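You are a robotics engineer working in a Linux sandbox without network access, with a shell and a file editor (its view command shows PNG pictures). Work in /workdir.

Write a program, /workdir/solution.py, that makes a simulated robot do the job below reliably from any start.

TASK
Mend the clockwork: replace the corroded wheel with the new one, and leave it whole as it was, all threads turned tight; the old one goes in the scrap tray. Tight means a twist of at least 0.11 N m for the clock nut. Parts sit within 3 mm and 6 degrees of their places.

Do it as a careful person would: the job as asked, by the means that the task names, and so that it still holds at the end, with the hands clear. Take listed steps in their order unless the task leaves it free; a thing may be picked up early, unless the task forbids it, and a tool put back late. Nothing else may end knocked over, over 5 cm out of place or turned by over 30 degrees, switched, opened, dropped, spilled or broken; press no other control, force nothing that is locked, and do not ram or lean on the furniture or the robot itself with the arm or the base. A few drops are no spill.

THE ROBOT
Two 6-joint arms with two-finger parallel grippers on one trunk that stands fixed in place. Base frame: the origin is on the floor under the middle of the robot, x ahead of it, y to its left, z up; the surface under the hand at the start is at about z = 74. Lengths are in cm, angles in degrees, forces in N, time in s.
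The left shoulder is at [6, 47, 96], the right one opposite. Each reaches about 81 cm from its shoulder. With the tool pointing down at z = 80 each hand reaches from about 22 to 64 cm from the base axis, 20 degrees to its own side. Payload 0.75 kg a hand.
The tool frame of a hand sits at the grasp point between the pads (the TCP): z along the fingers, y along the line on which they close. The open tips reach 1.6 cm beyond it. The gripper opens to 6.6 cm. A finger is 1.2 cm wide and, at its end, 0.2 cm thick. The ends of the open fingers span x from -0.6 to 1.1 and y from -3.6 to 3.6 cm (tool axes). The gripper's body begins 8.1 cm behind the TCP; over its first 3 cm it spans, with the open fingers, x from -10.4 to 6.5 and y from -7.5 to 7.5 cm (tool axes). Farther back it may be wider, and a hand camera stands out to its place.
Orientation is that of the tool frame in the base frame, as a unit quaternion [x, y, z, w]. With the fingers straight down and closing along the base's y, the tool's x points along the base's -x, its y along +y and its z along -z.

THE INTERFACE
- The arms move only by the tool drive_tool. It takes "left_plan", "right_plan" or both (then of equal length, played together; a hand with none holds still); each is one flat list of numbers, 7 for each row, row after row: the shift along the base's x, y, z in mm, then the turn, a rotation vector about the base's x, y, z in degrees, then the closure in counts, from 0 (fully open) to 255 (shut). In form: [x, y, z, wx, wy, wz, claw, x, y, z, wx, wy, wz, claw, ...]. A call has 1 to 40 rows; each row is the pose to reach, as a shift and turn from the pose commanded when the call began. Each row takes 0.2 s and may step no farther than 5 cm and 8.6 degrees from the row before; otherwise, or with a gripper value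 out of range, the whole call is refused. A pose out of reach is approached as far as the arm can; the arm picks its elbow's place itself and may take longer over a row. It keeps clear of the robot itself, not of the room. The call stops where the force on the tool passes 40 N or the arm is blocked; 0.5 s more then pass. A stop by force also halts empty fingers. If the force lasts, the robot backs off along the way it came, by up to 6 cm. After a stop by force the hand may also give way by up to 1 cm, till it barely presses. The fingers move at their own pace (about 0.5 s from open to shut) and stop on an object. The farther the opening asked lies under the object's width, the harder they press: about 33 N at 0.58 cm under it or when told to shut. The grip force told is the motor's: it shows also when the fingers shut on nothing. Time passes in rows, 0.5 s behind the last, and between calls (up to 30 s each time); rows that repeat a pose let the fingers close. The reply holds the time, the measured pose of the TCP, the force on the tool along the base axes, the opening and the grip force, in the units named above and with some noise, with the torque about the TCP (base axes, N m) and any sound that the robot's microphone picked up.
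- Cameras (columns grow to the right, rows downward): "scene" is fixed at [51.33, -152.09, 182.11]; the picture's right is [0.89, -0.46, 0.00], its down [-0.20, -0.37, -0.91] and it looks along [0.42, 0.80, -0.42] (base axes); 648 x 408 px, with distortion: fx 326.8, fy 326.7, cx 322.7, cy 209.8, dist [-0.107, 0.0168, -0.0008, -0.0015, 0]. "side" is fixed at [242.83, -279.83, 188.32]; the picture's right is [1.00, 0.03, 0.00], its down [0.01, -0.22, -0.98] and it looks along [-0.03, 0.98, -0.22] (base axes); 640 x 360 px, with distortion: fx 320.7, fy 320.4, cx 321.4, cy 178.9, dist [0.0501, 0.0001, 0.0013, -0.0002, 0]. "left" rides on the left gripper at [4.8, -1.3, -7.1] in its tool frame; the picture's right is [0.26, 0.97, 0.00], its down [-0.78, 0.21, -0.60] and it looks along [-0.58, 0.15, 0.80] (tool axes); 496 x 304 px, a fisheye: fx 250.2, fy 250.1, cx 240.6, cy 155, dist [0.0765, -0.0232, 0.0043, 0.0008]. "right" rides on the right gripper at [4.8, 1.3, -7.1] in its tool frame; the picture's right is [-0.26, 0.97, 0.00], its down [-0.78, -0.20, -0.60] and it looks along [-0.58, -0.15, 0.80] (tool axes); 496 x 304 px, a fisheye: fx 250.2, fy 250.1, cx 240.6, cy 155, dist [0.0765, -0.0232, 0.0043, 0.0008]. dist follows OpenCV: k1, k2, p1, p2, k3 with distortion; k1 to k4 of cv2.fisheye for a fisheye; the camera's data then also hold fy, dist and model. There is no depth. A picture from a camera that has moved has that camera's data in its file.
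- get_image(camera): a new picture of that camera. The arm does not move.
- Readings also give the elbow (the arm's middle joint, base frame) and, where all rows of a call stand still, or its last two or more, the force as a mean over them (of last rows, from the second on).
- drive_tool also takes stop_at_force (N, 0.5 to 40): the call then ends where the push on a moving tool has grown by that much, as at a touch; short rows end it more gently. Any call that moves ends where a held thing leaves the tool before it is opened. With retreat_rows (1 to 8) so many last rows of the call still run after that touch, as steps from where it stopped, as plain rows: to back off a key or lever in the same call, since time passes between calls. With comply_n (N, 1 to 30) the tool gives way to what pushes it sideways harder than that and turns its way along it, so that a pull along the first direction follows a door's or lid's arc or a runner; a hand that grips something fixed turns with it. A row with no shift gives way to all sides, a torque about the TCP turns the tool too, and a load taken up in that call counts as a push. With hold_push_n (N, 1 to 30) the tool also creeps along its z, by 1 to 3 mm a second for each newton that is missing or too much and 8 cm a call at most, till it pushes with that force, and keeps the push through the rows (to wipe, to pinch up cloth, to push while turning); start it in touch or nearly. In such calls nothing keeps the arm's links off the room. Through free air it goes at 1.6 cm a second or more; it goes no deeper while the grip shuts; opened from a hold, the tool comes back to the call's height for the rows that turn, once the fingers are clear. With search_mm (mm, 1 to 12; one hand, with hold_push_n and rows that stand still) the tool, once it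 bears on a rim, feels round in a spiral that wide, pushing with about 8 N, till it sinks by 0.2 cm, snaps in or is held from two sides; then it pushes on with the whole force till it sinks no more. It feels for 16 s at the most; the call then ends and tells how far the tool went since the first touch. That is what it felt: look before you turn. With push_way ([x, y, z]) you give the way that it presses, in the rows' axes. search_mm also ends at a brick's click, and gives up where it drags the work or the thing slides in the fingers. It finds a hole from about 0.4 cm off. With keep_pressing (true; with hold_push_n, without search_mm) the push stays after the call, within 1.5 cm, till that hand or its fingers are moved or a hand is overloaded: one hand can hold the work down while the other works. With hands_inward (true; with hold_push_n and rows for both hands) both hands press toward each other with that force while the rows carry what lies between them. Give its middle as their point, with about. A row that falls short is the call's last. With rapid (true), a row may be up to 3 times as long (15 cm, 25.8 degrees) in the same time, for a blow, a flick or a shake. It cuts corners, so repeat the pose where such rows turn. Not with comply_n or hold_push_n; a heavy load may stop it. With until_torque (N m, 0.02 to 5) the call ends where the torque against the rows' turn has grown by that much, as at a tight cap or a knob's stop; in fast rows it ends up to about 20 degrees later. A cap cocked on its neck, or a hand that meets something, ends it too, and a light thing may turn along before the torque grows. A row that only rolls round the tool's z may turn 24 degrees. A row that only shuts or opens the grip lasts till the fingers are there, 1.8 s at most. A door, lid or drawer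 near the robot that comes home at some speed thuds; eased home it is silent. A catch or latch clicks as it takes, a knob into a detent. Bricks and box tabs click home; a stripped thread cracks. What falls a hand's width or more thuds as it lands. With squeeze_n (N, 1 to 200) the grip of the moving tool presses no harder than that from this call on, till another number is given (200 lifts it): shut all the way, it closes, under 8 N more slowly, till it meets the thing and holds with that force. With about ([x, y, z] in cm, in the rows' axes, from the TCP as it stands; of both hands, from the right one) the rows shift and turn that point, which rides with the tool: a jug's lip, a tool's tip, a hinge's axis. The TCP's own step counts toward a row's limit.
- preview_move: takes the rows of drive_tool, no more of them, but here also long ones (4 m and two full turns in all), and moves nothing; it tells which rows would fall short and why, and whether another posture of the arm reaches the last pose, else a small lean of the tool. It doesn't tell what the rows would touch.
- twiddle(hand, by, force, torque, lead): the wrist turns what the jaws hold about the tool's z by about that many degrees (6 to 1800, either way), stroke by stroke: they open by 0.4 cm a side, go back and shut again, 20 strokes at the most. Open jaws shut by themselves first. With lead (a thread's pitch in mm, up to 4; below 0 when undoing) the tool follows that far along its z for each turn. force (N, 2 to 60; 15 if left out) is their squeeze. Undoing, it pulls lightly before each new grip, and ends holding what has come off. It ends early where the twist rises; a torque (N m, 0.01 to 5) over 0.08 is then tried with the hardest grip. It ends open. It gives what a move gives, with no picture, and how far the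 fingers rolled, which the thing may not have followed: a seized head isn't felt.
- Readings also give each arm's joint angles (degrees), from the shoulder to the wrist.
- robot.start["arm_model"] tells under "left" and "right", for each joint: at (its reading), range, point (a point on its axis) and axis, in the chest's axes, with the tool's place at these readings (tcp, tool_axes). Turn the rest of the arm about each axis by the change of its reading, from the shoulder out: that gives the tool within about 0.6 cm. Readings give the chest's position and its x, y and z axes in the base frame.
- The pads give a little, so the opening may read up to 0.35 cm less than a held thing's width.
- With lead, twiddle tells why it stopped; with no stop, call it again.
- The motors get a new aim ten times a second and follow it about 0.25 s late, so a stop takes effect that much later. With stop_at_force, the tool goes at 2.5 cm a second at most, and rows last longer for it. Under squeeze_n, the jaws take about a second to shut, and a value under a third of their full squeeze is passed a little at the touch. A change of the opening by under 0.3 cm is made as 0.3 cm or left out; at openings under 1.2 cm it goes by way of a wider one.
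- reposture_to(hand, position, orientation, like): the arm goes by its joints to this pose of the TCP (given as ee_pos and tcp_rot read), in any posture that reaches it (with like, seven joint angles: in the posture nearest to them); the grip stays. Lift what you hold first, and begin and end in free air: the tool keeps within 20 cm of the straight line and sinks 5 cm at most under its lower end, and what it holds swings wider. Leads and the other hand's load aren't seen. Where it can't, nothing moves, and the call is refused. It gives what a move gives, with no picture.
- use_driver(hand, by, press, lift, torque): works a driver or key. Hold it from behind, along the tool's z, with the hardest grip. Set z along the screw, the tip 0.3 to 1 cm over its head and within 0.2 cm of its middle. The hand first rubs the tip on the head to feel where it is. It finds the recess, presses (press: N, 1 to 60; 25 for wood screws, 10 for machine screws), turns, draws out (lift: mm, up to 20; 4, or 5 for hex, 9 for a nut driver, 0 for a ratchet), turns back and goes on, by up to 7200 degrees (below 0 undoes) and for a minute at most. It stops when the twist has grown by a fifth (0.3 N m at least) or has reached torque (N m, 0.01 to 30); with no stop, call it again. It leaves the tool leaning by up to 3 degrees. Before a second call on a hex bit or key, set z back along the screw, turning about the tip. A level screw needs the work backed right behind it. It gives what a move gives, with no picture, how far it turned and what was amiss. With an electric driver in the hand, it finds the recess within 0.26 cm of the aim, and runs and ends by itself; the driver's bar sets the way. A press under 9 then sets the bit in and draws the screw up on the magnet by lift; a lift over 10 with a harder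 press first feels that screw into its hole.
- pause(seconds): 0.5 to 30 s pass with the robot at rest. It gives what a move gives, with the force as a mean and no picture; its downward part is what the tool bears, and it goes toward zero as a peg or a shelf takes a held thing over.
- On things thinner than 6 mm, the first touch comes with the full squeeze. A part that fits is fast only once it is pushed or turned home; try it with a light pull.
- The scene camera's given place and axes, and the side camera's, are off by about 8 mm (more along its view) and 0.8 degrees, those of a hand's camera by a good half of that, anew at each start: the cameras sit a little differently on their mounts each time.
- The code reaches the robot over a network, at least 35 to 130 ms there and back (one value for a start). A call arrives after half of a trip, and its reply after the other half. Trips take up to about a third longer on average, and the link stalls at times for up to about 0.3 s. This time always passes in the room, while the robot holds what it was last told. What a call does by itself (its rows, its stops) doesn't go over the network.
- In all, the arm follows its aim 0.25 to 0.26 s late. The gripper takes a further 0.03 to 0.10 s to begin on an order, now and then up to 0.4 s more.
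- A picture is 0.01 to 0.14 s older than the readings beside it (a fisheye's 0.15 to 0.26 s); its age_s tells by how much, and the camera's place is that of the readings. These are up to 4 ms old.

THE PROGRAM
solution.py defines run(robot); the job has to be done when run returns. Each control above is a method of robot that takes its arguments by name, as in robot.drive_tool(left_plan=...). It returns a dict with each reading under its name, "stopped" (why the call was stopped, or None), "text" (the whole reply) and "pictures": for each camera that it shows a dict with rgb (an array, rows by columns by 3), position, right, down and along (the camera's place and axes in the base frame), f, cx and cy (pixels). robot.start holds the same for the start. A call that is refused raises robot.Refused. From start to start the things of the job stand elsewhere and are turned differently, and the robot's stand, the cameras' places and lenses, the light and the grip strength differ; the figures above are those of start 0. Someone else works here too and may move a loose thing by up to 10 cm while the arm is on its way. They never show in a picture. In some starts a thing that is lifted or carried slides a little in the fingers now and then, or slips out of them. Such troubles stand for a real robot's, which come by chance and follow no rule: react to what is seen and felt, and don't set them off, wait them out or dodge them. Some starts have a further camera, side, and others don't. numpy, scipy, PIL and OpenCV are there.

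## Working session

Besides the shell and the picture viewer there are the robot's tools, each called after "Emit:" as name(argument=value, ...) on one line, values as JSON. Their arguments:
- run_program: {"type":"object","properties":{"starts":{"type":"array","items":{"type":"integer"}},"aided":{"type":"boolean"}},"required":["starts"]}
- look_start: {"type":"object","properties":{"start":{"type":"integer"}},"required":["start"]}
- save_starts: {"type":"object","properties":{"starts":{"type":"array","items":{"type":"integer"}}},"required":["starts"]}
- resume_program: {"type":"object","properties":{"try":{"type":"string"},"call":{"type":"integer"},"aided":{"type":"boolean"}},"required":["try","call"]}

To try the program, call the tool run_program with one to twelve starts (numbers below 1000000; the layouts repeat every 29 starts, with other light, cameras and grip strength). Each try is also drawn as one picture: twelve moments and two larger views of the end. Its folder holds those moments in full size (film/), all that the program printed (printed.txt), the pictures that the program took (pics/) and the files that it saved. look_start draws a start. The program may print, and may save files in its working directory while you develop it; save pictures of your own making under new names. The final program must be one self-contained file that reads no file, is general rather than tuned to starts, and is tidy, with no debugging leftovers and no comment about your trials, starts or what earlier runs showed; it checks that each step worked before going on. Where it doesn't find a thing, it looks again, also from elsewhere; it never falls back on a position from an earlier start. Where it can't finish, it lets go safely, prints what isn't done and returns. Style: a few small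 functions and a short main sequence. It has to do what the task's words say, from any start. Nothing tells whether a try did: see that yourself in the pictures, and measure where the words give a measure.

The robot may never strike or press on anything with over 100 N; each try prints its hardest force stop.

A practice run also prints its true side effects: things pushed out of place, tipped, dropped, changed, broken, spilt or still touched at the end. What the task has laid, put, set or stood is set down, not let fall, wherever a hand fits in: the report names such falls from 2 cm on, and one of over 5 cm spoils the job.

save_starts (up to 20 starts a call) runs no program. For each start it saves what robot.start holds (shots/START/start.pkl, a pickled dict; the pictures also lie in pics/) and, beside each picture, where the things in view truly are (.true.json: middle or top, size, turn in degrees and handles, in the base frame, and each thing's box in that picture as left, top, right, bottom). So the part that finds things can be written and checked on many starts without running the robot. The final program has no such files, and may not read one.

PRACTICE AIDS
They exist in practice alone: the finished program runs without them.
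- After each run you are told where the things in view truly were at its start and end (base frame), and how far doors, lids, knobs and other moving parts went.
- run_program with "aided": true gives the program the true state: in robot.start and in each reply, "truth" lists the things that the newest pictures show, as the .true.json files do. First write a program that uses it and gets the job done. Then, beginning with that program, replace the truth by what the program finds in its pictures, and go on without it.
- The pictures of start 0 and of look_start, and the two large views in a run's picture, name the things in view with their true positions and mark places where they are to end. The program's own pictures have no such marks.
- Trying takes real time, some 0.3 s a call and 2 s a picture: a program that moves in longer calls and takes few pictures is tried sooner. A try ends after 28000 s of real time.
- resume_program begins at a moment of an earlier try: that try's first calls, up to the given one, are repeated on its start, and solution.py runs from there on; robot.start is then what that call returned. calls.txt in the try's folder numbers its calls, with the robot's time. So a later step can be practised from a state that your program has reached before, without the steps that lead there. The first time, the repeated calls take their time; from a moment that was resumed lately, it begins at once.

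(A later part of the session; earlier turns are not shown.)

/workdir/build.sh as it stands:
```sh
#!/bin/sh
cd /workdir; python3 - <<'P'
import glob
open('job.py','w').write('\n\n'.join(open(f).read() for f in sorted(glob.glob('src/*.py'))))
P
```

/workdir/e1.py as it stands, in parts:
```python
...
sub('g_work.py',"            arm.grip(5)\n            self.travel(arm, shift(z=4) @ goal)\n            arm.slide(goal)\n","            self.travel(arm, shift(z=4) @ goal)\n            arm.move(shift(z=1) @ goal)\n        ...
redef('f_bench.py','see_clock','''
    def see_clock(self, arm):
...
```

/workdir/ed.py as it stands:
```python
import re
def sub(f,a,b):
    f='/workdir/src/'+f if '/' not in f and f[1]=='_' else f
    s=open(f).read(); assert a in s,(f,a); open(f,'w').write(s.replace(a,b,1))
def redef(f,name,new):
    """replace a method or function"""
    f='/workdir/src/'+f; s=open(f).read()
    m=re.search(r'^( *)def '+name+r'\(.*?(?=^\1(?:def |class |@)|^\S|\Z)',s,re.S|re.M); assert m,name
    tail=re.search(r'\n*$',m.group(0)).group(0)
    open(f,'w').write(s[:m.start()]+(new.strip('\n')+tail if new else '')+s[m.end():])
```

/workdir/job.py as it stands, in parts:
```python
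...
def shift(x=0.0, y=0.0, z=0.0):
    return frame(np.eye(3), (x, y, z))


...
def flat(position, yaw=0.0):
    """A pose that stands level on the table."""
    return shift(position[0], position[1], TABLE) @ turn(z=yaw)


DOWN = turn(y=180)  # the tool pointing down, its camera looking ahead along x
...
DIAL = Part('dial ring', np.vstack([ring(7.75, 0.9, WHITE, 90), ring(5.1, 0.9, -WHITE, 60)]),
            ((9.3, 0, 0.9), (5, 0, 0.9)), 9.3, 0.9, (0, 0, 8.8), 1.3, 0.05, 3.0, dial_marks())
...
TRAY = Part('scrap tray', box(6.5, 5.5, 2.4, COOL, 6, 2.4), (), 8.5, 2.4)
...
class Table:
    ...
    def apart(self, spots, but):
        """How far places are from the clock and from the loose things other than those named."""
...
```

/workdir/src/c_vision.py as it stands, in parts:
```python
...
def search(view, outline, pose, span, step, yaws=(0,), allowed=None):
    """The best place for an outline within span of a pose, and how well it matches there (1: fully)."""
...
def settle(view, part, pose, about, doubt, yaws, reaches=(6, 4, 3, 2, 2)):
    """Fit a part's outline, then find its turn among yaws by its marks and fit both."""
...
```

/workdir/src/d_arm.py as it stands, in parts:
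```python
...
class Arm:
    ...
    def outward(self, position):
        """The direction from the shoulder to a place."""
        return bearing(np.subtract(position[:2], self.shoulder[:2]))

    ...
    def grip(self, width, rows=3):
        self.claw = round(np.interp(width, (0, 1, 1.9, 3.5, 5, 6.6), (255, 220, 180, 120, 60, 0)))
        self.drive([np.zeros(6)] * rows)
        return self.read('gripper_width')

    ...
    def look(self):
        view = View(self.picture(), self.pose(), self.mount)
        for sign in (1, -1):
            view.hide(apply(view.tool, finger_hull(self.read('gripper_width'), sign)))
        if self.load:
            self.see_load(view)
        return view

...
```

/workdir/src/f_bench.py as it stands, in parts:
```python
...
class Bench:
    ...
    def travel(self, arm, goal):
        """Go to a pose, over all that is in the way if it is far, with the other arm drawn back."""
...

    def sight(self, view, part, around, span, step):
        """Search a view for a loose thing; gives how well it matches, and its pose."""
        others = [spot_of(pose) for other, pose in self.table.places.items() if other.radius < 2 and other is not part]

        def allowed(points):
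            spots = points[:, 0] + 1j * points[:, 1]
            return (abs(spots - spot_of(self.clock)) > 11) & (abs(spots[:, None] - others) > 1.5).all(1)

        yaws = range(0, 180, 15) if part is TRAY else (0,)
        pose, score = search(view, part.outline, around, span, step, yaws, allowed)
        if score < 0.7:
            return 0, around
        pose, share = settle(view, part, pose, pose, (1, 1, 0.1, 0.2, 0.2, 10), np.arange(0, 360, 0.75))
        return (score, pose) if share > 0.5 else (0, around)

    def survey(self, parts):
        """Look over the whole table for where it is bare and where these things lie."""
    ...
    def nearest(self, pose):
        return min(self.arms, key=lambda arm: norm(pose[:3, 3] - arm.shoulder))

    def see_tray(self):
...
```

```bash
cd /workdir && cat src/g_work.py; cat dev.py full.py x1.py lg.sh dv.py
```

```text
# ---------------------------------------------------------------- the work

THREAD = 2250.0     # how far the nut turns from its first thread to tight


class Mender(Bench):
    """Takes parts off the clock and puts them on."""

    def seat(self, arm, part):
        """A part's pose on the clock; a round one is turned the way in which the hand gets at it."""
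        seat = self.clock @ shift(*part.seat)
        if part.marks is not None:
            return seat
        ahead = arm.outward(seat[:3, 3]) - heading(seat)
        if any(part.seat[:2]):      # beside the arbor: face it, or face away from it
            ahead = min(bearing(part.seat), bearing(part.seat) - 180, key=lambda way: abs(wrap(way - ahead)))
        return seat @ turn(z=ahead)

    def hover(self, arm, part, height):
        """Hold the tool over a part's seat, its foot at this height, and look; gives the tool's pose at the seat."""
        for _ in range(3):
            pitch = arm.pitch(part, self.seat(arm, part)) if any(part.seat[:2]) else 0
            grasp = arm.grasp(part, pitch)
            self.travel(arm, shift(z=height - part.seat[2]) @ self.seat(arm, part) @ grasp)
            if self.see_clock(arm):
                return self.seat(arm, part) @ grasp
            self.find_clock(arm)
        raise Trouble('the clock does not show from close by')

    def locate(self, arm, part, pitch=0):
        """Hover over a loose part and measure where it lies; gives the tool's pose for taking it."""
        for _ in range(4):
            place = self.table.places[part]
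            place = place if part.marks is not None else self.table.facing(arm, part, place)
            grasp = arm.grasp(part, max(pitch, arm.pitch(part, place)))
            self.travel(arm, shift(z=4) @ place @ grasp)
            score, pose = self.sight(arm.look(), part, place, 3, np.clip(part.radius / 12, 0.12, 0.25))
            if not score:
                self.survey([part])
                continue
            self.table.places[part] = pose
            if norm(twist(place @ grasp, pose @ grasp)[:2]) < 1.5:
                return pose @ grasp
        raise Trouble(f'the {part.name} does not show from close by')

    def pick(self, arm, part, pitch=0):
        """Take a part from the table and measure how it sits in the fingers."""
        for _ in range(3):
            goal = self.locate(arm, part, pitch)
            arm.grip(part.width + 1.6)
            arm.servo(shift(z=1) @ goal, near=0.2)
            if part.height <= 1:    # feel for the table, to hold a low part by its whole height
                arm.slide(shift(z=-1) @ goal, force=4.5)
                arm.ease()
            else:
                arm.slide(goal)
                arm.servo(goal, near=0.25, level=1)
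            if arm.grab(part, self.table.places[part]):
                arm.move(shift(z=4.5) @ goal)
                arm.look()
                return
            arm.let_go()
        raise Trouble(f'the {part.name} could not be taken')

    def put(self, arm, place):
        """Set the part in the fingers down; elsewhere on the table if something has come into its way."""
        part = arm.load
        for _ in range(4):
            place = place if part.marks is not None else self.table.facing(arm, part, place)
            goal = arm.reachable(place @ inv(arm.held), arm.held[:3, 3])
            self.travel(arm, shift(z=4.5) @ goal)
            arm.move(shift(z=1.8) @ goal)
            if arm.slide(shift(z=-0.7) @ goal, arm.held[:3, 3], 7 if part is DIAL else 4.5, guided=9) < 1.6:
                arm.let_go()
                self.table.places[part] = place
                return
            arm.move(shift(z=4.5) @ goal)
            self.table.wood &= abs(CELLS - spot_of(place)) > min(part.radius + part.blade, 4) + 2
            place = self.table.free_place(part, [arm])
        raise Trouble(f'the {part.name} could not be set down')

    def stroke(self, angle, loose, **options):
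        """Turn the nut, which is loose by so many degrees; gives how far it went, and whether its twist stopped it.

        A long stroke turns about the wrist's own axis, a short one holds the nut with the middle of the pads.
        """
        arm, centre = self.worker, PADS * (abs(angle) < 100)
        arm.grip(NUT.width + 1.4)
        arm.roll(-angle / 2 - arm.angles()[5])
        nut = self.clock @ shift(*NUT.seat) @ shift(z=np.interp(loose, (0, THREAD), (-0.5, 0)))
        nut = nut @ turn(z=heading(arm.pose() @ DOWN) - heading(nut)) @ shift(x=centre - PADS)
        arm.servo(nut @ arm.grasp(NUT), 0.12, 0.2)
        if abs(arm.grip(0) - NUT.width) > 0.4:
            raise Trouble('the fingers missed the nut')
        start = arm.angles()[5]
        arm.roll(angle / 2 - start, -0.5 * angle / THREAD, centre, **options)
        return abs(arm.angles()[5] - start), 'torque' in (arm.reply['stopped'] or '')

    def lift_off(self, arm, part, force=9):
        """Take hold of a part on the clock and draw it off; tells whether it came."""
        goal = shift(z=-0.5 * (part is DIAL)) @ self.hover(arm, part, 13)
        arm.grip(part.width + 1.5)
        arm.servo(shift(z=1) @ goal, near=0.15)
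        arm.slide(goal)
        arm.servo(goal, near=0.25, level=1)
        if arm.grab(part, self.seat(arm, part)):
            if part is DIAL:        # held at one side it sags, which would jam it on its pins
                arm.move(arm.pose() @ shift(z=1) @ turn(x=-4 * arm.side) @ shift(z=-1))
            start = arm.pose()
            if arm.slide(shift(z=part.entry + 0.8) @ start, force=force, guided=9) < 0.1:
                return True
            arm.slide(start, guided=9)
        arm.let_go()
        return False

    def take_off(self, arm, part):
        for force in {DIAL: [11] * 8, NUT: [9] * 5}.get(part, (10, 20, 30)):
            if self.lift_off(arm, part, force):
                self.fitted.remove(part)
                return
            if part is NUT:
                self.stroke(-2 * ROLL, THREAD)
                arm.let_go()
        raise Trouble(f'the {part.name} does not come off')

    def fetch(self, arm, part, pitch=0):
        if part in self.fitted:
            self.take_off(arm, part)
        elif arm.load is not part:
            self.pick(arm, part, pitch)

    def unscrew(self):
        self.hover(self.worker, NUT, 13)
        loose = 0
        while loose < THREAD + 80:
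            loose += max(40, self.stroke(-90 if loose < 80 else -2 * ROLL, loose)[0])
        self.worker.let_go()

    def lay_aside(self, part):
        place = self.table.places[DIAL] if part is HOUR_WHEEL else self.table.free_place(part, [self.worker])
        self.fetch(self.worker, part)
        self.put(self.worker, place)
        self.locate(self.worker, part)

    def aim(self, arm, rise, near):
        """Hold the load over its seat by so much; gives the tool's pose at the seat and the load's foot."""
        part, foot = arm.load, arm.held[:3, 3]
        goal = self.seat(arm, part) @ inv(arm.held)
        if norm(arm.error(shift(z=rise) @ goal)[:3]) > 1.5:
            self.travel(arm, shift(z=rise) @ goal)
        arm.servo(shift(z=rise) @ goal, near, 0.25, foot, 0.3 if part is DIAL else 1.5)
        return goal, foot

    def mount(self, arm):
        """Put the part in the fingers on its post."""
        part = arm.load
        self.aim(arm, 15 - part.seat[2], 0.3)
        for _ in range(6):
            if not self.see_clock(arm):
                self.find_clock(arm)
                self.aim(arm, 15 - part.seat[2], 0.3)
                continue
            self.aim(arm, part.entry + 0.8, 0.15)
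            self.see_clock(arm)
            goal, foot = self.aim(arm, part.entry + 0.5, 0.07)
            for _ in range(2):
                if arm.slide(shift(z=-0.3) @ goal, foot, 7 if part is DIAL else 4.5, part.entry + 0.3) < 0.75 or part is DIAL:
                    break
                arm.feel()
            self.see_clock(arm)
            rim = [polar(part.radius * (part is DIAL), angle) for angle in (0, 125, 235)]
            if apply(inv(self.seat(arm, part)) @ arm.pose() @ arm.held, rim)[:, 2].max() < 0.45:
                arm.let_go()
                self.fitted.add(part)
                self.table.places.pop(part, None)
                return
            arm.slide(shift(z=part.entry + 0.8) @ goal, foot, 11, 9)
        raise Trouble(f'the {part.name} does not go on')

    def porter(self, wheel, place):
        """The arm that best reaches both a wheel's post and a place, and the pitch it needs for that."""
        pitches = {arm: max(arm.pitch(wheel, pose) for pose in (self.seat(arm, wheel), self.table.facing(arm, wheel, place)))
                   for arm in (self.worker, self.helper)}
        return min(pitches.items(), key=lambda item: item[1])

    def carry(self, wheel, place):
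        """Pick up a wheel that is bound for a place, with the arm that best reaches both; gives that arm."""
        pitches = {arm: max(arm.pitch(wheel, self.table.facing(arm, wheel, pose)) for pose in (self.table.places[wheel], place))
                   for arm in (self.worker, self.helper)}
        arm, pitch = min(pitches.items(), key=lambda item: item[1])
        self.pick(arm, wheel, pitch)
        return arm

    def scrap(self):
        """Take the corroded wheel to the tray, from hand to hand by way of the table if need be."""
        places = self.table.places
        for _ in range(5):
            self.see_tray()
            if OLD_WHEEL in self.fitted:
                arm, pitch = self.porter(OLD_WHEEL, places[TRAY])
                arm, place = (arm, None) if pitch <= 10 else (self.worker, self.table.free_place(OLD_WHEEL, self.arms))
                self.take_off(arm, OLD_WHEEL)
            elif (abs((inv(places[TRAY]) @ places[OLD_WHEEL])[:2, 3]) < (3.4, 2.4)).all():
                return
            else:
                arm, place = self.carry(OLD_WHEEL, places[TRAY]), None
            self.put(arm, places[TRAY] @ shift(z=0.4) if place is None else place)
            self.locate(arm, OLD_WHEEL)
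        raise Trouble('the corroded wheel is not in the tray')

    def fit_wheel(self):
        """Bring the new wheel to its post, from hand to hand by way of the table if need be."""
        for relays in range(3):
            arm, pitch = self.porter(NEW_WHEEL, self.table.places.get(NEW_WHEEL, self.clock))
            if pitch <= 10 or relays == 2 or NEW_WHEEL in self.fitted:
                break
            place = self.table.free_place(NEW_WHEEL, self.arms)
            self.put(self.carry(NEW_WHEEL, place), place)
        self.fetch(arm, NEW_WHEEL, pitch)
        self.mount(arm)

    def put_back(self, part):
        self.fetch(self.worker, part)
        self.mount(self.worker)

    def press_home(self):
        """Press the hour hand onto its pipe with the fingertips, unless it has snapped on already."""
        arm = self.worker
        for _ in range(3):
            if arm.snapped:
                return
            self.hover(arm, HOUR_HAND, 14)
            top = self.seat(arm, HOUR_HAND) @ shift(z=HOUR_HAND.height + TIPS) @ DOWN
            arm.grip(1.35)
            arm.servo(shift(z=0.8) @ top, near=0.06)
            left = [arm.slide(shift(z=-1) @ top, force=force, guided=1.4) for force in (10, 17, 24, 30) if not arm.snapped]
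            arm.move(shift(z=4) @ top)
            if arm.snapped or abs(left[-1] - 1) < 0.25:
                return
        raise Trouble('the hour hand is not pressed home')

    def tighten(self):
        """Run the nut down and turn it tight; one that binds early is undone and set on again."""
        arm, loose = self.worker, THREAD
        for _ in range(25):
            angle, snug = self.stroke(2 * ROLL, loose, until_torque=0.07)
            loose -= angle
            for torque in (0.13, 0.13, 0.12, 0.11) if snug or loose < 150 else ():
                angle, tight = self.stroke(95, loose, until_torque=torque)
                loose -= angle
                if tight or loose > 800:
                    break
            else:
                continue
            arm.let_go()
            if tight and loose < 800:
                return
            if tight:
                self.unscrew()
                self.put_back(NUT)
                loose = THREAD
        raise Trouble('the nut does not turn tight')

    def hand_angle(self, part):
        """How far a clock hand points past twelve."""
        arm, marks = self.worker, part.marks[part.marks[:, 0] > 4.6 * (part is MINUTE_HAND)]
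        arm.grip(6.6)
        for ahead, yaw in (0, 0), (3, -20), (3, 20), (0, 0):
            self.travel(arm, self.clock @ shift(ahead, 0, 17.5) @ turn(z=yaw) @ DOWN)
            view = self.see_clock(arm)
            if not view:
                self.find_clock(arm)
                continue
            pose, score = search(view, marks, self.seat(arm, part), 0, 0.13, np.arange(-30, 30, 0.5))
            pose, share = fit([(view, marks)], pose, pose, (0.01, 0.02, 0.02, 0.1, 0.5, 5), (3, 2, 2))
            if min(score, share) > 0.5:
                return wrap(heading(pose) - heading(self.clock))
        raise Trouble(f'the {part.name} does not show on the dial')

    def straighten(self, part, radius, width):
        """Bring a loose clock hand to twelve by closing the fingers round its blade; tells whether it is there."""
        arm = self.worker
        for near in 2.5, 2.5, 3, 4, 5:
            angle = self.hand_angle(part)
            if abs(angle) < near:
                return True
            goal = self.seat(arm, part) @ shift(x=radius, z=TIPS - 0.4) @ DOWN
            arm.grip(width + 2 + radius * abs(angle) / 28)
            self.travel(arm, shift(z=4) @ goal)
            arm.move(shift(z=1) @ goal)
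            arm.slide(goal)
            self.see_clock(arm)
            arm.servo(self.seat(arm, part) @ shift(x=radius, z=TIPS - 0.4) @ DOWN, near=0.07, level=0.2)
            arm.grip(width)
            arm.grip(3)
            arm.move(shift(z=4) @ goal)
        return False

    def set_hour_hand(self):
        """Press the hour hand home at twelve; that fixes its turn, so one that is askew comes off again."""
        for near in 3.5, 3.5, 4, 5:
            if not self.worker.snapped:
                self.straighten(HOUR_HAND, 4.2, 1.2)
            self.press_home()
            if abs(self.hand_angle(HOUR_HAND)) < near:
                return
            self.put_back(HOUR_HAND)
        raise Trouble('the hour hand does not point to twelve')

    def set_minute_hand(self):
        """Bring the minute hand, which the nut drags along, back to twelve."""
        if not self.straighten(MINUTE_HAND, 6.6, 0.7):
            raise Trouble('the minute hand does not point to twelve')

    def find_lost(self, arm):
        """Look for a part that has slipped out of the fingers: on its post, then where it fell."""
        part, fell = arm.load, arm.pose() @ arm.held
        arm.let_go()
        self.fitted.discard(part)
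        self.hover(arm, part, 15)
        if search(arm.look(), part.outline, self.seat(arm, part), 0.5, 0.1)[1] > 0.7:
            self.fitted.add(part)
        else:
            self.table.places[part] = flat(fell[:3, 3], heading(fell))
            self.survey([part])

    def attempt(self, step, *arguments):
        """Do a step, and do it again if a part slips."""
        for _ in range(4):
            try:
                return step(*arguments)
            except Lost:
                self.find_lost(self.busy)
        raise Trouble('the parts keep slipping')
"""development harness: records pictures, fits, states"""
import re,sys,pickle,glob,time,copy,numpy as np,cv2
import job
from job import *
np.set_printoptions(suppress=True,linewidth=200,precision=2)
class Proxy:
    def __init__(s,robot): s.r=robot; s.start=robot.start; s.n=0; s.truth={}; s.Refused=robot.Refused; s.clock=robot.start['clock']; s.calls=0; s.trace=None; s.told={}; s.last=robot.start; s.note(robot.start)
    def note(s,rep):
        for t in rep.get('truth') or []:
            if 'centre' in t: s.truth[t['name']]=t
    def __getattr__(s,k):
        f=getattr(s.r,k)
        def g(**kw):
            rep=f(**kw); s.calls+=1; s.clock=rep.get('clock',s.clock)
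            pickle.dump((s.calls,k,kw,caller(1),{a:b for a,b in rep.items() if a not in ('pictures','truth','arm_model')},B[0] and [x.slack.copy() for x in B[0].arms]),open('trace.pkl','ab'))
            if k=='get_image': s.truth={}; s.note(rep)
            else:
                s.last=rep
                if s.trace is not None: s.trace.append(rep)
                x=[l for l in rep['text'].split('\n') if not l.startswith(('left_','right_','chest','head','clock','truth')) and 'joints allow' not in l and 'stops so far' not in l]
                if x: print('   >>',k,' | '.join(x)[:500])
            return rep
        return g
P=[None]; B=[None]; Arm.snapped=False; Arm.signs=np.ones(6)
def caller(n=2):
    f=sys._getframe(n); out=[]
    while f and len(out)<3:
        if f.f_code.co_filename.endswith('job.py'): out.append(f.f_code.co_name)
        f=f.f_back
    return '<'.join(out)
def tru(name):
    t=P[0].truth.get(name)
    return t and f"{t['centre']} yaw {t.get('yaw',0)+90:.0f} tilt {t.get('tilt')} z {t.get('foot_top_z')}"
def install():
    look,fit0,search0,servo0,pic0=Arm.look,job.fit,job.search,Arm.servo,Arm.picture
    def picture(a):
        p=pic0(a); n=P[0].n; P[0].n+=1; p['n']=n
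        ok,png=cv2.imencode('.png',p['rgb'])
        d=dict(pic={k:v for k,v in p.items() if k!='rgb'},png=png,cam=a.name,tag=caller(),tool=a.pose(),mount=a.mount,width=a.read('gripper_width'),truth=P[0].truth,angles=a.angles(),reading=a.reading(),t=P[0].clock,
               clock=B[0].clock,dial=getattr(B[0],'dial',None),load=a.load and a.load.name,held=getattr(a,'held',None))
        pickle.dump(d,open(f'snap_{n:03d}.pkl','wb'))
        old=P[0].told
        for k,t in P[0].truth.items():
            x=tru(k)
            if old.get(k)!=x and (k in PARTS or 'clock' in k): print(f'      truth {k} {x}'); old[k]=x
        return p
    def fit(sights,pose,about,*a,**k):
        T,sh=fit0(sights,pose,about,*a,**k); c=inv(pose)@about; n=sights[0][0].lens.get('n')
        print(f'  [{n}] fit {caller()} share {sh:.2f} at',T[:3,3],f'yaw {heading(T):.1f} tilt {np.degrees(np.arccos(min(1,abs(T[2,2])))):.1f} moved',twist(pose@c,T@c))
        pickle.dump((caller(),n,sights[0][1],pose,T,sights[0][0].hidden.astype(bool).tobytes() and np.packbits(sights[0][0].hidden)),open('fits.pkl','ab'))
        return T,sh
    def search(view,outline,pose,*a,**k):
        T,sc=search0(view,outline,pose,*a,**k)
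        print(f"  [{view.lens.get('n')}] search {caller()} score {sc:.2f} at",T[:3,3],f'yaw {heading(T):.0f}'); return T,sc
    def servo(a,goal,*r,**k):
        n=P[0].calls; ok=servo0(a,goal,*r,**k); pt=shift(*k.get('point',r[2] if len(r)>2 else (0,0,0)))
        print(f'    servo {caller()} {P[0].calls-n} calls ok {ok} err',twist(a.pose()@pt,goal@pt)); return ok
    slide0,grip0,roll0=Arm.slide,Arm.grip,Arm.roll
    def slide(a,goal,*r,**k):
        n=P[0].calls; P[0].trace=tr=[]; left=slide0(a,goal,*r,**k); P[0].trace=None; pt=shift(*k.get('point',r[0] if r else (0,0,0)))
        print(f'    slide {caller()} {P[0].calls-n} calls left {left:.2f} err',twist(a.pose()@pt,goal@pt),'z/F',' '.join(f"{x[a.name+'_ee_pos'][2]-tr[0][a.name+'_ee_pos'][2]:.2f}/{x[a.name+'_ft_force'][2]:.0f}" for x in tr)); return left
    def grip(a,w,*r,**k):
        o=grip0(a,w,*r,**k)
        if w==0: print(f'    grip {caller()} {o} {a.read("grip_force")} N at',a.pose()[:3,3],'F',a.read('ft_force'))
        return o
    def roll(a,angle,*r,**k):
        o=roll0(a,angle,*r,**k); print(f'    roll {angle:.0f} -> q6 {a.angles()[5]} at',a.pose()[:3,3],'F',a.read('ft_force'),'T',a.read('wrist_torque'),a.read('gripper_width')); return o
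    see0=Bench.see_clock
    def see_clock(b,a):
        v=see0(b,a)
        if a.load: print('  GAP',a.load.name,twist(np.eye(4),inv(b.seat(a,a.load))@a.pose()@a.held),'HELD',twist(DOWN,inv(a.held)))
        return v
    Bench.see_clock=see_clock
    Arm.picture,job.fit,job.search,Arm.servo,Arm.slide,Arm.grip,Arm.roll=picture,fit,search,servo,slide,grip,roll
def save(b,name):
    a=b.arms[0]; 
    for x in b.arms: x.robot=None
    reps=[x.reply for x in b.arms]
    for x in b.arms: x.reply={k:v for k,v in x.reply.items() if k!='pictures'}
    key=f"{P[0].last['clock']}_{P[0].last['left_ee_pos']}_{P[0].last['right_ee_pos']}".replace(' ','')
    pickle.dump((name,key,b),open(f'state_{name}.pkl','wb'))
    for x in b.arms: x.robot=P[0]
    print(f'=== STATE {name} t={P[0].last["clock"]} calls {P[0].calls}')
def begin(robot):
    install(); P[0]=p=Proxy(robot)
    if 'arm_model' in robot.start and robot.start['clock']==0:
        B[0]=Mender(p); return B[0],None
    s=robot.start; key=f"{s['clock']}_{s['left_ee_pos']}_{s['right_ee_pos']}".replace(' ','')
    for f in sorted(glob.glob('/workdir/runs/*/state_*.pkl'))[::-1]:
        try: name,k,b=pickle.load(open(f,'rb'))
        except Exception: continue
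        nums=lambda t:np.array(re.findall(r'-?[0-9.]+',t),float)
        if abs(nums(k)-nums(key)).max()<0.9:
            print('resumed',f)
            for x in b.arms: x.robot=p; x.reply=s
            B[0]=b; return b,name
    raise RuntimeError('no state '+key)
def load(f):
    d=pickle.load(open(f,'rb')); d['pic']['rgb']=cv2.imdecode(d['png'],1); return d
def view_of(d):
    v=View(d['pic'],d['tool'],d['mount'])
    for sg in (1,-1): v.hide(apply(v.tool,finger_hull(d['width'],sg)))
    return v
PARTS={p.name:p for p in vars(job).values() if isinstance(p,Part)}
def part_named(n): return PARTS[n]
Part.__reduce__=lambda s:(part_named,(s.name,))

import contextlib,traceback
def staged(robot,stages,until=None):
    """runs the named stages from the resumed one on, logging to log.txt"""
    t0=time.time()
    with open('log.txt','w',buffering=1) as f, contextlib.redirect_stdout(f):
        b,name=begin(robot); names=[n for n,_ in stages]; done=name; err=''
        try:
            for n,fn in stages[names.index(name)+1 if name else 0:]:
                fn(b); save(b,n); done=n
                if n==until: break
        except Exception as e:
            traceback.print_exc(file=f); err=repr(e)
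            try:
                a=b.busy or b.worker; a.picture(); a.load=None; a.move(a.reachable(raised(a.pose()))); a.picture()
            except Exception: pass
    print('done',done,err,'calls',P[0].calls,'pics',P[0].n,'real',round(time.time()-t0))
import sys; sys.path.insert(0,'/workdir')
from dev import *
nm=lambda p:p.name.replace(' ','_')
S=[('arms',lambda b:b.measure_arms()),('plan',lambda b:b.plan()),('loose',lambda b:b.unscrew())]
S+=[('off_'+nm(p),lambda b,p=p:b.attempt(b.lay_aside,p)) for p in FRONT]
S+=[('scrap',lambda b:b.attempt(b.scrap)),('wheel',lambda b:b.attempt(b.fit_wheel))]
S+=[('on_'+nm(p),lambda b,p=p:b.attempt(b.put_back,p)) for p in (HOUR_WHEEL,DIAL,HOUR_HAND)]
S+=[('set_hour',lambda b:b.set_hour_hand())]
S+=[('on_'+nm(p),lambda b,p=p:b.attempt(b.put_back,p)) for p in (MINUTE_HAND,NUT)]
S+=[('tight',lambda b:b.tighten()),('set_minute',lambda b:b.set_minute_hand()),('rest',lambda b:b.rest(b.worker))]
def run(robot): staged(robot,S)
import sys; sys.path.insert(0,'/workdir')
from dev import *
def gap(b,arm):
    T=inv(b.seat(arm,arm.load))@arm.pose()@arm.held
    return np.r_[T[:3,3],twist(np.eye(4),T)[3:]]
def feel(arm,goal,point):
    g0=arm.error(goal,point)[2]; out=[]
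    for count in range(24):
        error=arm.error(shift(*polar(0.08+0.008*count,137.5*count))@goal,point)
        e=arm.error(goal,point)
        out.append(f"({e[0]:.2f},{e[1]:.2f},{e[2]-g0:.2f}/{arm.read('ft_force')[2]:.0f})")
        if error[2]-g0>0.25: break
        error[2]=np.clip(0.04*(arm.read('ft_force')[2]-5),-0.12,0.12)
        arm.nudge(error*(1,1,1,0,0,1),point,True)
    print('FEEL',count,' '.join(out))
def trial(b):
    arm=b.worker; part=HOUR_HAND
    b.pick(arm,part)
    print('HELD',twist(DOWN,inv(arm.held)))
    b.aim(arm,15-part.seat[2],0.3); b.see_clock(arm)
    b.aim(arm,part.entry+0.6,0.12); b.see_clock(arm)
    for k in range(8):
        foot=arm.held[:3,3]; goal=b.seat(arm,part)@inv(arm.held)
        arm.slide(shift(z=1.45)@goal,foot,force=25 if k else 5)
        b.see_clock(arm); print('HELD',twist(DOWN,inv(arm.held)))
        foot=arm.held[:3,3]; goal=b.seat(arm,part)@inv(arm.held)
        off=shift(*polar(0.0 if k<3 else 0.13,137.5*k))
        arm.servo(off@shift(z=1.3)@goal,0.05,0.2,foot,1.0)
        left=arm.slide(off@shift(z=0.3)@goal,foot,force=4.5)
        print('TRIAL',k,'gap',gap(b,arm))
        if left>0.3:
            feel(arm,goal,foot)
            arm.slide(shift(z=0.3)@goal,foot,force=4.5,free=0)
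        b.see_clock(arm); print('AFTER',gap(b,arm),'HELD',twist(DOWN,inv(arm.held)),arm.snapped)
def run(robot): staged(robot,[('on_dial_ring',None),('x',trial)])
#!/bin/sh
# lg.sh RUN [from-state] [to-state]
f=$(ls -d runs/$(printf %03d $(expr ${1%%_*} + 0))_start${1#*_} 2>/dev/null || ls -d runs/$(printf %03d $(expr $1 + 0))_* | head -1)
if [ -n "$2" ]; then sed -n "/STATE $2/,/STATE ${3:-zzzz}/p" $f/log.txt; else cat $f/log.txt; fi | sed -E 's/<[a-z_<]*//; s/ +/ /g; s/\[ /[/g; s/ ok None//; s/ \]/]/g' | cut -c1-${W:-200} | grep -v "^ File\|\^\^"
"""dv.py RUN cols scale n...  draws the fits of those pictures (n or n:k for k-th fit)"""
import sys,pickle,glob
from dev import *
from mont import mont
def fits(run):
    out=[]
    try:
        with open(f'{run}/fits.pkl','rb') as f:
            while True: out.append(pickle.load(f))
    except (EOFError,FileNotFoundError): pass
    return out
def draw(v,outline,T,im,sc,col=(0,0,255),hid=None):
    _,px,_=v.trace(outline,T)
    ok=v.shows(px) if hid is None else ~hid[np.clip(px[:,1].round().astype(int),0,303),np.clip(px[:,0].round().astype(int),0,495)]
    for p,o in zip(px,ok):
        if o: cv2.circle(im,tuple(int(x) for x in ((p+.5)*sc-.5)*16),int(10+3*sc),col,-1,cv2.LINE_AA,4)
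def runof(r): return r if '/' in r else (glob.glob(f'/workdir/runs/{int(r.split("_")[0]):03d}_start{r.split("_")[1]}') if '_' in r else glob.glob(f'/workdir/runs/{int(r):03d}_*'))[0]
if __name__=='__main__':
    run=runof(sys.argv[1]); cols=int(sys.argv[2]); sc=float(sys.argv[3]); F=fits(run); ims=[]; labs=[]; crop='c' in sys.argv; plain='p' in sys.argv
    for a in sys.argv[4:]:
        if a in 'cp': continue
        for n in (range(int(a.split('-')[0]),int(a.split('-')[1])+1) if '-' in a else [int(a)]):
            d=load(f'{run}/snap_{n:03d}.pkl'); v=view_of(d); im=cv2.resize(d['pic']['rgb'][...,::-1],None,fx=sc,fy=sc,interpolation=cv2.INTER_CUBIC)
            last={}
            for f in F:
                if f[1]==n and 'mount' not in f[0]: last[f[0]]=f
            if not plain:
              for f,col in zip(last.values(),((0,0,255),(255,0,255),(0,255,0),(255,255,0))): draw(v,f[2],f[4],im,sc,col,np.unpackbits(f[5]).reshape(304,496)>0)
            if crop: im=im[:int(220*sc),int(130*sc):int(350*sc)]
            ims.append(im); labs.append(f"{n} {d['tag'].split('<',1)[-1]}")
    mont(ims,'/workdir/v/m1.png',cols,1,labs)
```

```bash
cd /workdir && ./build.sh && cp full.py solution.py && python3 -c "import job" && ls runs | tail -8 && du -sh runs
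```

```text
044_start9
045_start14
046_start14
047_start14
048_start1
048_start15
048_start17
048_start2
702M	runs
```

Emit:
run_program(starts=[1,2,17,15], aided=true)

```text
start 1: the program ran to its end; ended at 1146 s after 974 calls; force stops 0; side effects: none; picture: runs/049_start1/film.png
truly, at the start (base frame, cm): clock movement middle [41.0, -3.7, 80.8], turned -95.0 degrees; hour wheel middle [41.0, -3.7, 83.3], turned -95.0 degrees; new wheel middle [52.5, 14.0, 74.9], turned 88.0 degrees; dial ring middle [41.7, -3.8, 83.2], turned -95.0 degrees; minute hand middle [44.3, -4.0, 85.8], turned -95.0 degrees; corroded wheel middle [38.4, -0.5, 81.7], turned -95.0 degrees; scrap tray top [47.0, -41.0, 74.4], turned -90.0 degrees; leaflet middle [69.1, 19.5, 87.3], turned 90.0 degrees
truly, at the end (base frame, cm): clock movement middle [41.0, -3.7, 80.8], turned -95.0 degrees; hour wheel middle [41.0, -3.7, 83.3], turned -100.0 degrees; new wheel middle [38.3, -0.5, 81.7], turned 128.0 degrees; dial ring middle [41.7, -3.8, 83.2], turned -95.0 degrees; minute hand middle [44.3, -4.1, 85.8], turned -97.0 degrees; hour hand middle [43.3, -4.0, 84.7], turned -99.0 degrees; clock nut middle [41.0, -3.7, 87.1], turned 101.0 degrees; corroded wheel middle [47.3, -41.0, 75.3], turned -134.0 degrees; scrap tray top [47.0, -41.0, 74.4], turned -90.0 degrees; scrap tray middle [47.0, -41.0, 75.2], turned -90.0 degrees; leaflet middle [65.9, -39.9, 87.3], turned -92.0 degrees
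done rest  calls 974 pics 80 real 1341

start 2: the program ran to its end; ended at 791 s after 628 calls; force stops 0; side effects: none; picture: runs/049_start2/film.png
truly, at the start (base frame, cm): clock movement middle [45.8, 8.0, 80.8], turned -143.0 degrees; hour wheel middle [45.8, 8.0, 83.3], turned -143.0 degrees; new wheel middle [55.8, 36.3, 74.9], turned -13.0 degrees; dial ring middle [46.2, 7.4, 83.2], turned -143.0 degrees; minute hand middle [47.8, 5.4, 85.8], turned -143.0 degrees; hour hand middle [47.2, 6.1, 84.7], turned -143.0 degrees; clock nut middle [45.8, 8.0, 87.1], turned -143.0 degrees; corroded wheel middle [46.4, 12.1, 81.7], turned -143.0 degrees; scrap tray top [52.0, -36.0, 74.4], turned -90.0 degrees; scrap tray middle [52.0, -36.0, 75.2], turned -90.0 degrees
truly, at the end (base frame, cm): clock movement middle [45.8, 8.0, 80.8], turned -143.0 degrees; hour wheel middle [34.0, 29.8, 75.8], turned -123.0 degrees; new wheel middle [55.6, 30.7, 74.9], turned -16.0 degrees; dial ring middle [34.8, 30.3, 74.4], turned -47.0 degrees; minute hand middle [50.6, 26.6, 74.5], turned -117.0 degrees; hour hand middle [45.3, 40.3, 74.5], turned -106.0 degrees; clock nut middle [48.0, 32.8, 74.7], turned 98.0 degrees; corroded wheel middle [52.1, -36.1, 75.3], turned -150.0 degrees; scrap tray top [52.0, -36.0, 74.4], turned -90.0 degrees; scrap tray middle [52.0, -36.0, 75.2], turned -90.0 degrees
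done scrap Trouble('the new wheel does not show from close by') calls 628 pics 74 real 874

start 17: the program ran to its end; ended at 1098 s after 935 calls; force stops 0; side effects: none; picture: runs/049_start17/film.png
truly, at the start (base frame, cm): clock movement middle [46.5, 9.6, 80.8], turned -116.0 degrees; hour wheel middle [46.5, 9.6, 83.3], turned -116.0 degrees; new wheel middle [35.8, 32.6, 74.9], turned 149.0 degrees; dial ring middle [47.1, 9.3, 83.2], turned -116.0 degrees; minute hand middle [49.5, 8.2, 85.8], turned -116.0 degrees; hour hand middle [48.6, 8.6, 84.7], turned -116.0 degrees; clock nut middle [46.5, 9.6, 87.1], turned -116.0 degrees; corroded wheel middle [45.1, 13.6, 81.7], turned -116.0 degrees; scrap tray top [52.0, -36.0, 74.4], turned -90.0 degrees; scrap tray middle [52.0, -36.0, 75.2], turned -90.0 degrees
truly, at the end (base frame, cm): clock movement middle [46.5, 9.6, 80.8], turned -116.0 degrees; hour wheel middle [46.5, 9.6, 83.3], turned -117.0 degrees; new wheel middle [45.1, 13.6, 81.7], turned 108.0 degrees; dial ring middle [47.2, 9.3, 83.2], turned -116.0 degrees; minute hand middle [49.4, 8.1, 85.8], turned -118.0 degrees; hour hand middle [48.6, 8.7, 84.7], turned -114.0 degrees; clock nut middle [46.5, 9.6, 87.1], turned 81.0 degrees; corroded wheel middle [52.3, -36.2, 75.3], turned -164.0 degrees; scrap tray top [52.0, -36.0, 74.4], turned -90.0 degrees; scrap tray middle [52.0, -36.0, 75.2], turned -90.0 degrees
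done rest  calls 935 pics 79 real 1284

start 15: the program ran to its end; ended at 702 s after 571 calls; force stops 0; side effects: none; picture: runs/049_start15/film.png
truly, at the start (base frame, cm): clock movement middle [38.9, 0.6, 80.8], turned -96.0 degrees; hour wheel middle [38.9, 0.6, 83.3], turned -96.0 degrees; new wheel middle [56.7, 13.2, 74.9], turned 162.0 degrees; dial ring middle [39.6, 0.5, 83.2], turned -96.0 degrees; minute hand middle [42.2, 0.3, 85.8], turned -96.0 degrees; hour hand middle [41.2, 0.4, 84.7], turned -96.0 degrees; clock nut middle [38.9, 0.6, 87.1], turned -96.0 degrees; corroded wheel middle [36.2, 3.8, 81.7], turned -96.0 degrees; scrap tray top [52.0, -46.0, 74.4], turned -90.0 degrees
truly, at the end (base frame, cm): clock movement middle [38.9, 0.6, 80.8], turned -95.0 degrees; hour wheel middle [32.6, 25.7, 75.8], turned -83.0 degrees; new wheel middle [60.0, 18.1, 74.9], turned 167.0 degrees; dial ring middle [33.1, 26.0, 74.4], turned -61.0 degrees; minute hand middle [47.6, 18.8, 74.5], turned -90.0 degrees; hour hand middle [48.3, 26.5, 74.5], turned -120.0 degrees; clock nut middle [44.2, 32.9, 74.7], turned 67.0 degrees; corroded wheel middle [52.2, -46.1, 75.3], turned 124.0 degrees; scrap tray top [52.0, -46.0, 74.4], turned -90.0 degrees; scrap tray middle [52.0, -46.0, 75.2], turned -90.0 degrees
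done scrap Trouble('the new wheel does not show from close by') calls 571 pics 70 real 746
```

```bash
cd /workdir && W=170 ./lg.sh 49_2 scrap | head -50; echo ------; W=170 ./lg.sh 49_15 scrap | head -30; grep -n "slipped\|left the\|leaves" runs/049*/log.txt | cut -c1-250
```

```text
=== STATE scrap t=643.9 calls 525
 truth new wheel [55.6, 30.7, 74.9] yaw 74 tilt 0 z [74.0, 75.7]
 [44] search sight score 0.28 at [55.14 34.59 74.01] yaw -90
 [45] search sight score 0.86 at [55.83 30.78 74.] yaw 0
 [45] fit settle share 1.00 at [55.5 30.69 74.02] yaw 0.0 tilt 0.0 moved [-0.33 -0.1 0.02 -0. -0. 0.]
 [46] search sight score 0.93 at [33.96 29.55 74.] yaw 0
 [46] fit settle share 0.50 at [34. 29.41 74.01] yaw 0.0 tilt 0.0 moved [0.04 -0.14 0.01 0.01 -0.01 0.]
 [47] search sight score 0.91 at [55.7 30.69 74.] yaw 0
 [47] fit settle share 1.00 at [55.38 30.67 74.] yaw 0.0 tilt 0.0 moved [-0.31 -0.02 0. 0. 0. 0.]
 [48] search sight score 0.92 at [52.1 -35.74 74.] yaw 0
 [48] fit settle share 0.84 at [52.18 -35.96 74.04] yaw 0.0 tilt 0.0 moved [0.07 -0.21 0.04 -0.01 -0.01 0.01]
 [49] search sight score 0.69 at [52.01 -35.53 74.] yaw 0
 [50] search sight score 0.86 at [52.16 -35.59 74.] yaw 0
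 [50] fit settle share 0.98 at [52.2 -35.81 74.02] yaw 0.0 tilt 0.0 moved [0.04 -0.22 0.02 -0. -0.01 0.]
 >> drive_tool left hand out of reach, approached as far as the arm can: row 19 (row 19: the arm is stretched; short by 2.1 cm and 3.0 degrees)
 >> drive_tool left hand out of reach, approached as far as the arm can: row 2 (row 2: the arm is stretched; short by 3.2 cm and 3.0 degrees)
 [51] search sight score 0.00 at [52.18 -35.96 74.04] yaw -60
 >> drive_tool left hand out of reach, approached as far as the arm can: row 2 (row 2: joint 4 at its end (1 is at the shoulder); short by 1.1 cm and 6.0 degrees)
 >> drive_tool left hand out of reach, approached as far as the arm can: row 2 (row 2: joint 4 at its end (1 is at the shoulder); short by 0.9 cm and 4.0 degrees)
 [52] search sight score 0.91 at [54.95 30.94 74.] yaw 0
 [52] fit settle share 1.00 at [54.76 31.01 74.] yaw 0.0 tilt 0.0 moved [-0.18 0.07 0. -0. 0.01 0.]
 >> drive_tool left hand out of reach, approached as far as the arm can: row 6 (row 6: joint 4 at its end (1 is at the shoulder); short by 2.1 cm and 3.0 degrees)
 >> drive_tool left hand out of reach, approached as far as the arm can: row 4 (row 4: joint 4 at its end (1 is at the shoulder); short by 1.9 cm and 3.0 degrees)
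 [53] search sight score 0.90 at [33.27 29.71 74.] yaw 0
 [53] fit settle share 0.46 at [33.58 29.98 74.01] yaw 0.0 tilt 0.0 moved [0.31 0.27 0.01 0.01 -0.01 0.]
 >> drive_tool left hand out of reach, approached as far as the arm can: row 7 (row 7: joint 4 at its end (1 is at the shoulder); short by 2.9 cm and 3.0 degrees)
 >> drive_tool left hand out of reach, approached as far as the arm can: row 2 (row 2: joint 4 at its end (1 is at the shoulder); short by 1.9 cm and 4.0 degrees)
 [54] search sight score 0.88 at [54.67 31.09 74.] yaw 0
 [54] fit settle share 1.00 at [54.53 30.97 73.99] yaw -0.0 tilt 0.0 moved [-0.14 -0.12 -0.01 0. 0.02 -0.]
 >> drive_tool left hand out of reach, approached as far as the arm can: row 2 (row 2: joint 4 at its end (1 is at the shoulder); short by 0.9 cm and 4.0 degrees)
 [55] search sight score 0.94 at [52.1 -36.05 74.] yaw 0
 [55] fit settle share 0.82 at [52.3 -35.98 74.03] yaw 0.0 tilt 0.0 moved [0.2 0.07 0.03 -0.01 -0.01 0.]
 [56] search sight score 0.66 at [52.12 -35.65 74.] yaw 0
 [57] search sight score 0.80 at [52.24 -35.63 74.] yaw 0
 [57] fit settle share 0.88 at [52.28 -35.8 74.02] yaw -0.0 tilt 0.0 moved [0.04 -0.17 0.02 -0.01 -0.01 -0.]
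 >> drive_tool left hand out of reach, approached as far as the arm can: row 5 (row 5: joint 4 at its end (1 is at the shoulder); short by 3.4 cm and 5.0 degrees)
 >> drive_tool left hand out of reach, approached as far as the arm can: row 2 (row 2: joint 4 at its end (1 is at the shoulder); short by 1.2 cm and 3.0 degrees)
 [58] search sight score 0.37 at [51.3 -34.98 74.03] yaw -60
 >> drive_tool left hand out of reach, approached as far as the arm can: row 6 (row 6: joint 4 at its end (1 is at the shoulder); short by 3.3 cm and 5.0 degrees)
 >> drive_tool left hand out of reach, approached as far as the arm can: row 2 (row 2: joint 4 at its end (1 is at the shoulder); short by 1.1 cm and 4.0 degrees)
 [59] search sight score 0.82 at [54.92 31.25 74.] yaw 0
 [59] fit settle share 1.00 at [54.88 31.01 74.01] yaw 0.0 tilt 0.0 moved [-0.04 -0.24 0.01 0. 0.01 0.]
 >> drive_tool left hand out of reach, approached as far as the arm can: row 5 (row 5: joint 4 at its end (1 is at the shoulder); short by 1.2 cm and 3.0 degrees)
 >> drive_tool left hand out of reach, approached as far as the arm can: row 4 (row 4: joint 4 at its end (1 is at the shoulder); short by 2.9 cm and 3.0 degrees)
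 [60] search sight score 0.86 at [54.95 31.1 74.] yaw 0
 [60] fit settle share 1.00 at [54.82 31.06 74.] yaw 0.0 tilt 0.0 moved [-0.13 -0.04 -0. -0. 0.01 0.]
 >> drive_tool left hand out of reach, approached as far as the arm can: row 6 (row 6: joint 4 at its end (1 is at the shoulder); short by 3.3 cm and 3.0 degrees)
 >> drive_tool left hand out of reach, approached as far as the arm can: row 2 (row 2: joint 4 at its end (1 is at the shoulder); short by 1.2 cm and 4.0 degrees)
 [61] search sight score 0.86 at [32.81 30.3 74.] yaw 0
 [61] fit settle share 0.50 at [32.91 29.96 74.01] yaw -0.0 tilt 0.0 moved [0.11 -0.34 0.01 -0. -0.01 -0.]
------
=== STATE scrap t=551.4 calls 458
 truth new wheel [60.0, 18.0, 74.9] yaw 257 tilt 0 z [74.0, 75.7]
 [39] search sight score 1.00 at [57.76 13.07 74.] yaw -90
 [39] fit settle share 0.86 at [57.82 13.28 74.11] yaw -90.0 tilt 0.0 moved [0.05 0.2 0.11 -0.03 -0.03 0.01]
 servo pick 3 calls err [0.02 0.07 0.13 -0.08 0.02 -0.22]
 slide pick 2 calls left -0.13 err [0.14 -0.07 0.13 0.05 0.31 0.36] z/F 0.00/-1 -0.28/-1
 servo pick 0 calls err [0.14 -0.07 0.13 0.05 0.31 0.36]
 grip grab 0.0 26.1 N at [57.65 13.37 75.89] F [6.4, -4.8, -0.7]
 truth new wheel [60.0, 18.1, 74.9] yaw 257 tilt 0 z [74.0, 75.7]
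 [40] search sight score 0.40 at [60.32 16.03 74.11] yaw -90
 >> drive_tool left hand out of reach, approached as far as the arm can: row 6 (row 6: the arm is stretched; short by 1.0 cm and 0.0 degrees)
 [41] search sight score 0.77 at [60.23 16.88 74.] yaw 0
 [41] fit settle share 1.00 at [60.47 16.93 74.] yaw -0.0 tilt 0.0 moved [0.24 0.05 -0. 0. 0. -0.]
 [42] search sight score 0.91 at [60.75 17.06 74.] yaw 0
 [42] fit settle share 0.94 at [60.13 16.91 73.97] yaw -0.0 tilt 0.0 moved [-0.62 -0.15 -0.03 -0. 0.02 -0.]
 [43] search sight score 0.85 at [33.18 24.53 74.] yaw 0
 [43] fit settle share 0.50 at [32.85 24.64 74.] yaw -0.0 tilt 0.0 moved [-0.33 0.11 0. -0. -0.01 -0.]
 [44] search sight score 0.94 at [51.68 -46.68 74.] yaw 0
 [44] fit settle share 0.94 at [51.71 -46.82 74.03] yaw 0.0 tilt 0.0 moved [0.02 -0.14 0.03 -0.01 -0.01 0.]
 [45] search sight score 0.36 at [60.62 -1.99 74.] yaw 0
 [46] search sight score 0.83 at [51.12 -46.69 74.] yaw 0
 [46] fit settle share 1.00 at [51.42 -46.85 74.01] yaw 0.0 tilt 0.0 moved [0.31 -0.16 0.01 -0. 0. 0.]
 >> drive_tool left hand out of reach, approached as far as the arm can: row 20 (row 20: joint 2 at its end (1 is at the shoulder); short by 0.5 cm and 1.0 degrees)
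 >> drive_tool left hand out of reach, approached as far as the arm can: row 2 (row 2: joint 2 at its end (1 is at the shoulder); short by 1.9 cm and 3.0 degrees)
 [47] search sight score 0.00 at [51.71 -46.82 74.03] yaw -75
 [48] search sight score 0.70 at [59.85 17.12 74.] yaw 0
 [48] fit settle share 1.00 at [60.43 16.88 74.] yaw -0.0 tilt 0.0 moved [0.58 -0.24 0. 0. 0. -0.]
 [49] search sight score 0.92 at [32.75 24.39 74.] yaw 0
 [49] fit settle share 0.58 at [33.1 24.56 74.01] yaw -0.0 tilt 0.0 moved [0.34 0.17 0.01 0. -0. -0.]
 [50] search sight score 0.83 at [32.68 25.18 74.] yaw 0
```

```bash
cd /workdir && python3 - <<'P'
from ed import *
redef('f_bench.py','sight','''
    def sight(self, view, part, around, span, step):
        """Search a view for a loose thing; gives how well it matches, and its pose."""
        def allowed(points):
            spots = points[:, 0] + 1j * points[:, 1]
            return self.table.apart(spots, self.table.places if part.radius > 4 else (part, DIAL, TRAY)) > 0.5

        yaws = range(0, 180, 15) if part is TRAY else (0,)
        pose, score = search(view, part.outline, around, span, step, yaws, allowed)
        if score < 0.7:
            return 0, around
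        pose, share = settle(view, part, pose, pose, (1, 1, 0.1, 0.2, 0.2, 10), np.arange(0, 360, 0.75))
        return (score, pose) if share > 0.5 else (0, around)
''')
redef('f_bench.py','see_tray','''
    def look_for(self, part):
        """Look for a thing round where it was last, and then over the whole table."""
        place = self.table.places[part]
        arm = self.nearest(place)
        self.travel(arm, flat(place[:2, 3], arm.outward(place[:2, 3])) @ shift(x=-8, z=24) @ DOWN)
        arm.grip(6.6)
        score, self.table.places[part] = self.sight(arm.look(), part, place, 12, np.clip(part.radius / 8, 0.2, 0.75))
        if score < 0.78:
            self.survey([part])
''')
sub('g_work.py','''                self.survey([part])
                continue''','''                self.look_for(part)
                continue''')
sub('g_work.py','self.see_tray()','self.look_for(TRAY)')
sub('g_work.py','''            self.survey([part])''','''            self.look_for(part)''')
P
./build.sh; grep -n "HELD" runs/049_start17/log.txt | cut -c1-160 | awk 'NR%3==1' | head -20; grep -n ">>" runs/049_start1/log.txt runs/049_start17/log.txt | cut -c1-220 | head -30
```

```text
223:  GAP new wheel [ 0.04  0.12  8.14  0.1   0.11 -0.2 ] HELD [ 0.26  0.04  2.12  0.08 -1.34 -0.05]
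252:  GAP hour wheel [ 0.07  0.06  7.38 -0.3  -0.47  0.44] HELD [ 0.27  0.02  3.42  0.17  0.08 -0.08]
285:  GAP dial ring [ 0.23 -0.07  5.23 -0.46  2.7  -0.55] HELD [ -6.39  -1.14   1.94   2.19  -1.9  -80.19]
322:  GAP hour hand [-0.07 -0.15  4.8  -0.14 -1.19  0.07] HELD [ 0.16  0.01  1.51  0.61  1.57 -2.13]
374:  GAP minute hand [ 0.09 -0.09  3.63 -0.29  0.95 -1.06] HELD [ 0.26  0.04  1.87 -0.24 -1.23  1.8 ]
410:  GAP clock nut [-0.01  0.12  2.05 -0.22 -0.9   0.6 ] HELD [ 0.24  0.01  2.12  0.02  2.19 -0.18]
runs/049_start1/log.txt:111:   >> drive_tool right hand out of reach, approached as far as the arm can: row 20 (row 20: the arm is stretched; short by 0.3 cm and 7.0 degrees)
runs/049_start1/log.txt:144:   >> drive_tool heard: pop
runs/049_start1/log.txt:327:   >> drive_tool the right tool went since the first touch: [0.06, -0.04, -0.66] | stopped in row 2 (right hand): it sank and bears again, or is held from two sides; the commanded pose is now 
runs/049_start1/log.txt:357:   >> drive_tool heard: snap
runs/049_start1/log.txt:394:   >> drive_tool the right tool went since the first touch: [0.08, -0.11, -2.08] | stopped in row 2 (right hand): it sank and bears again, or is held from two sides; the commanded pose is now 
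runs/049_start1/log.txt:464:   >> drive_tool stopped in row 13 (right hand): the torque grew by the amount asked; the commanded pose is now the measured one
runs/049_start1/log.txt:469:   >> drive_tool stopped in row 4 (right hand): the torque grew by the amount asked; the commanded pose is now the measured one
runs/049_start17/log.txt:145:   >> drive_tool heard: pop
runs/049_start17/log.txt:348:   >> drive_tool heard: snap
runs/049_start17/log.txt:385:   >> drive_tool the left tool went since the first touch: [0.01, 0.03, -0.57] | stopped in row 2 (left hand): it sank and bears again, or is held from two sides; the commanded pose is now th
runs/049_start17/log.txt:452:   >> drive_tool stopped in row 14 (left hand): the torque grew by the amount asked; the commanded pose is now the measured one
runs/049_start17/log.txt:457:   >> drive_tool stopped in row 3 (left hand): the torque grew by the amount asked; the commanded pose is now the measured one
```

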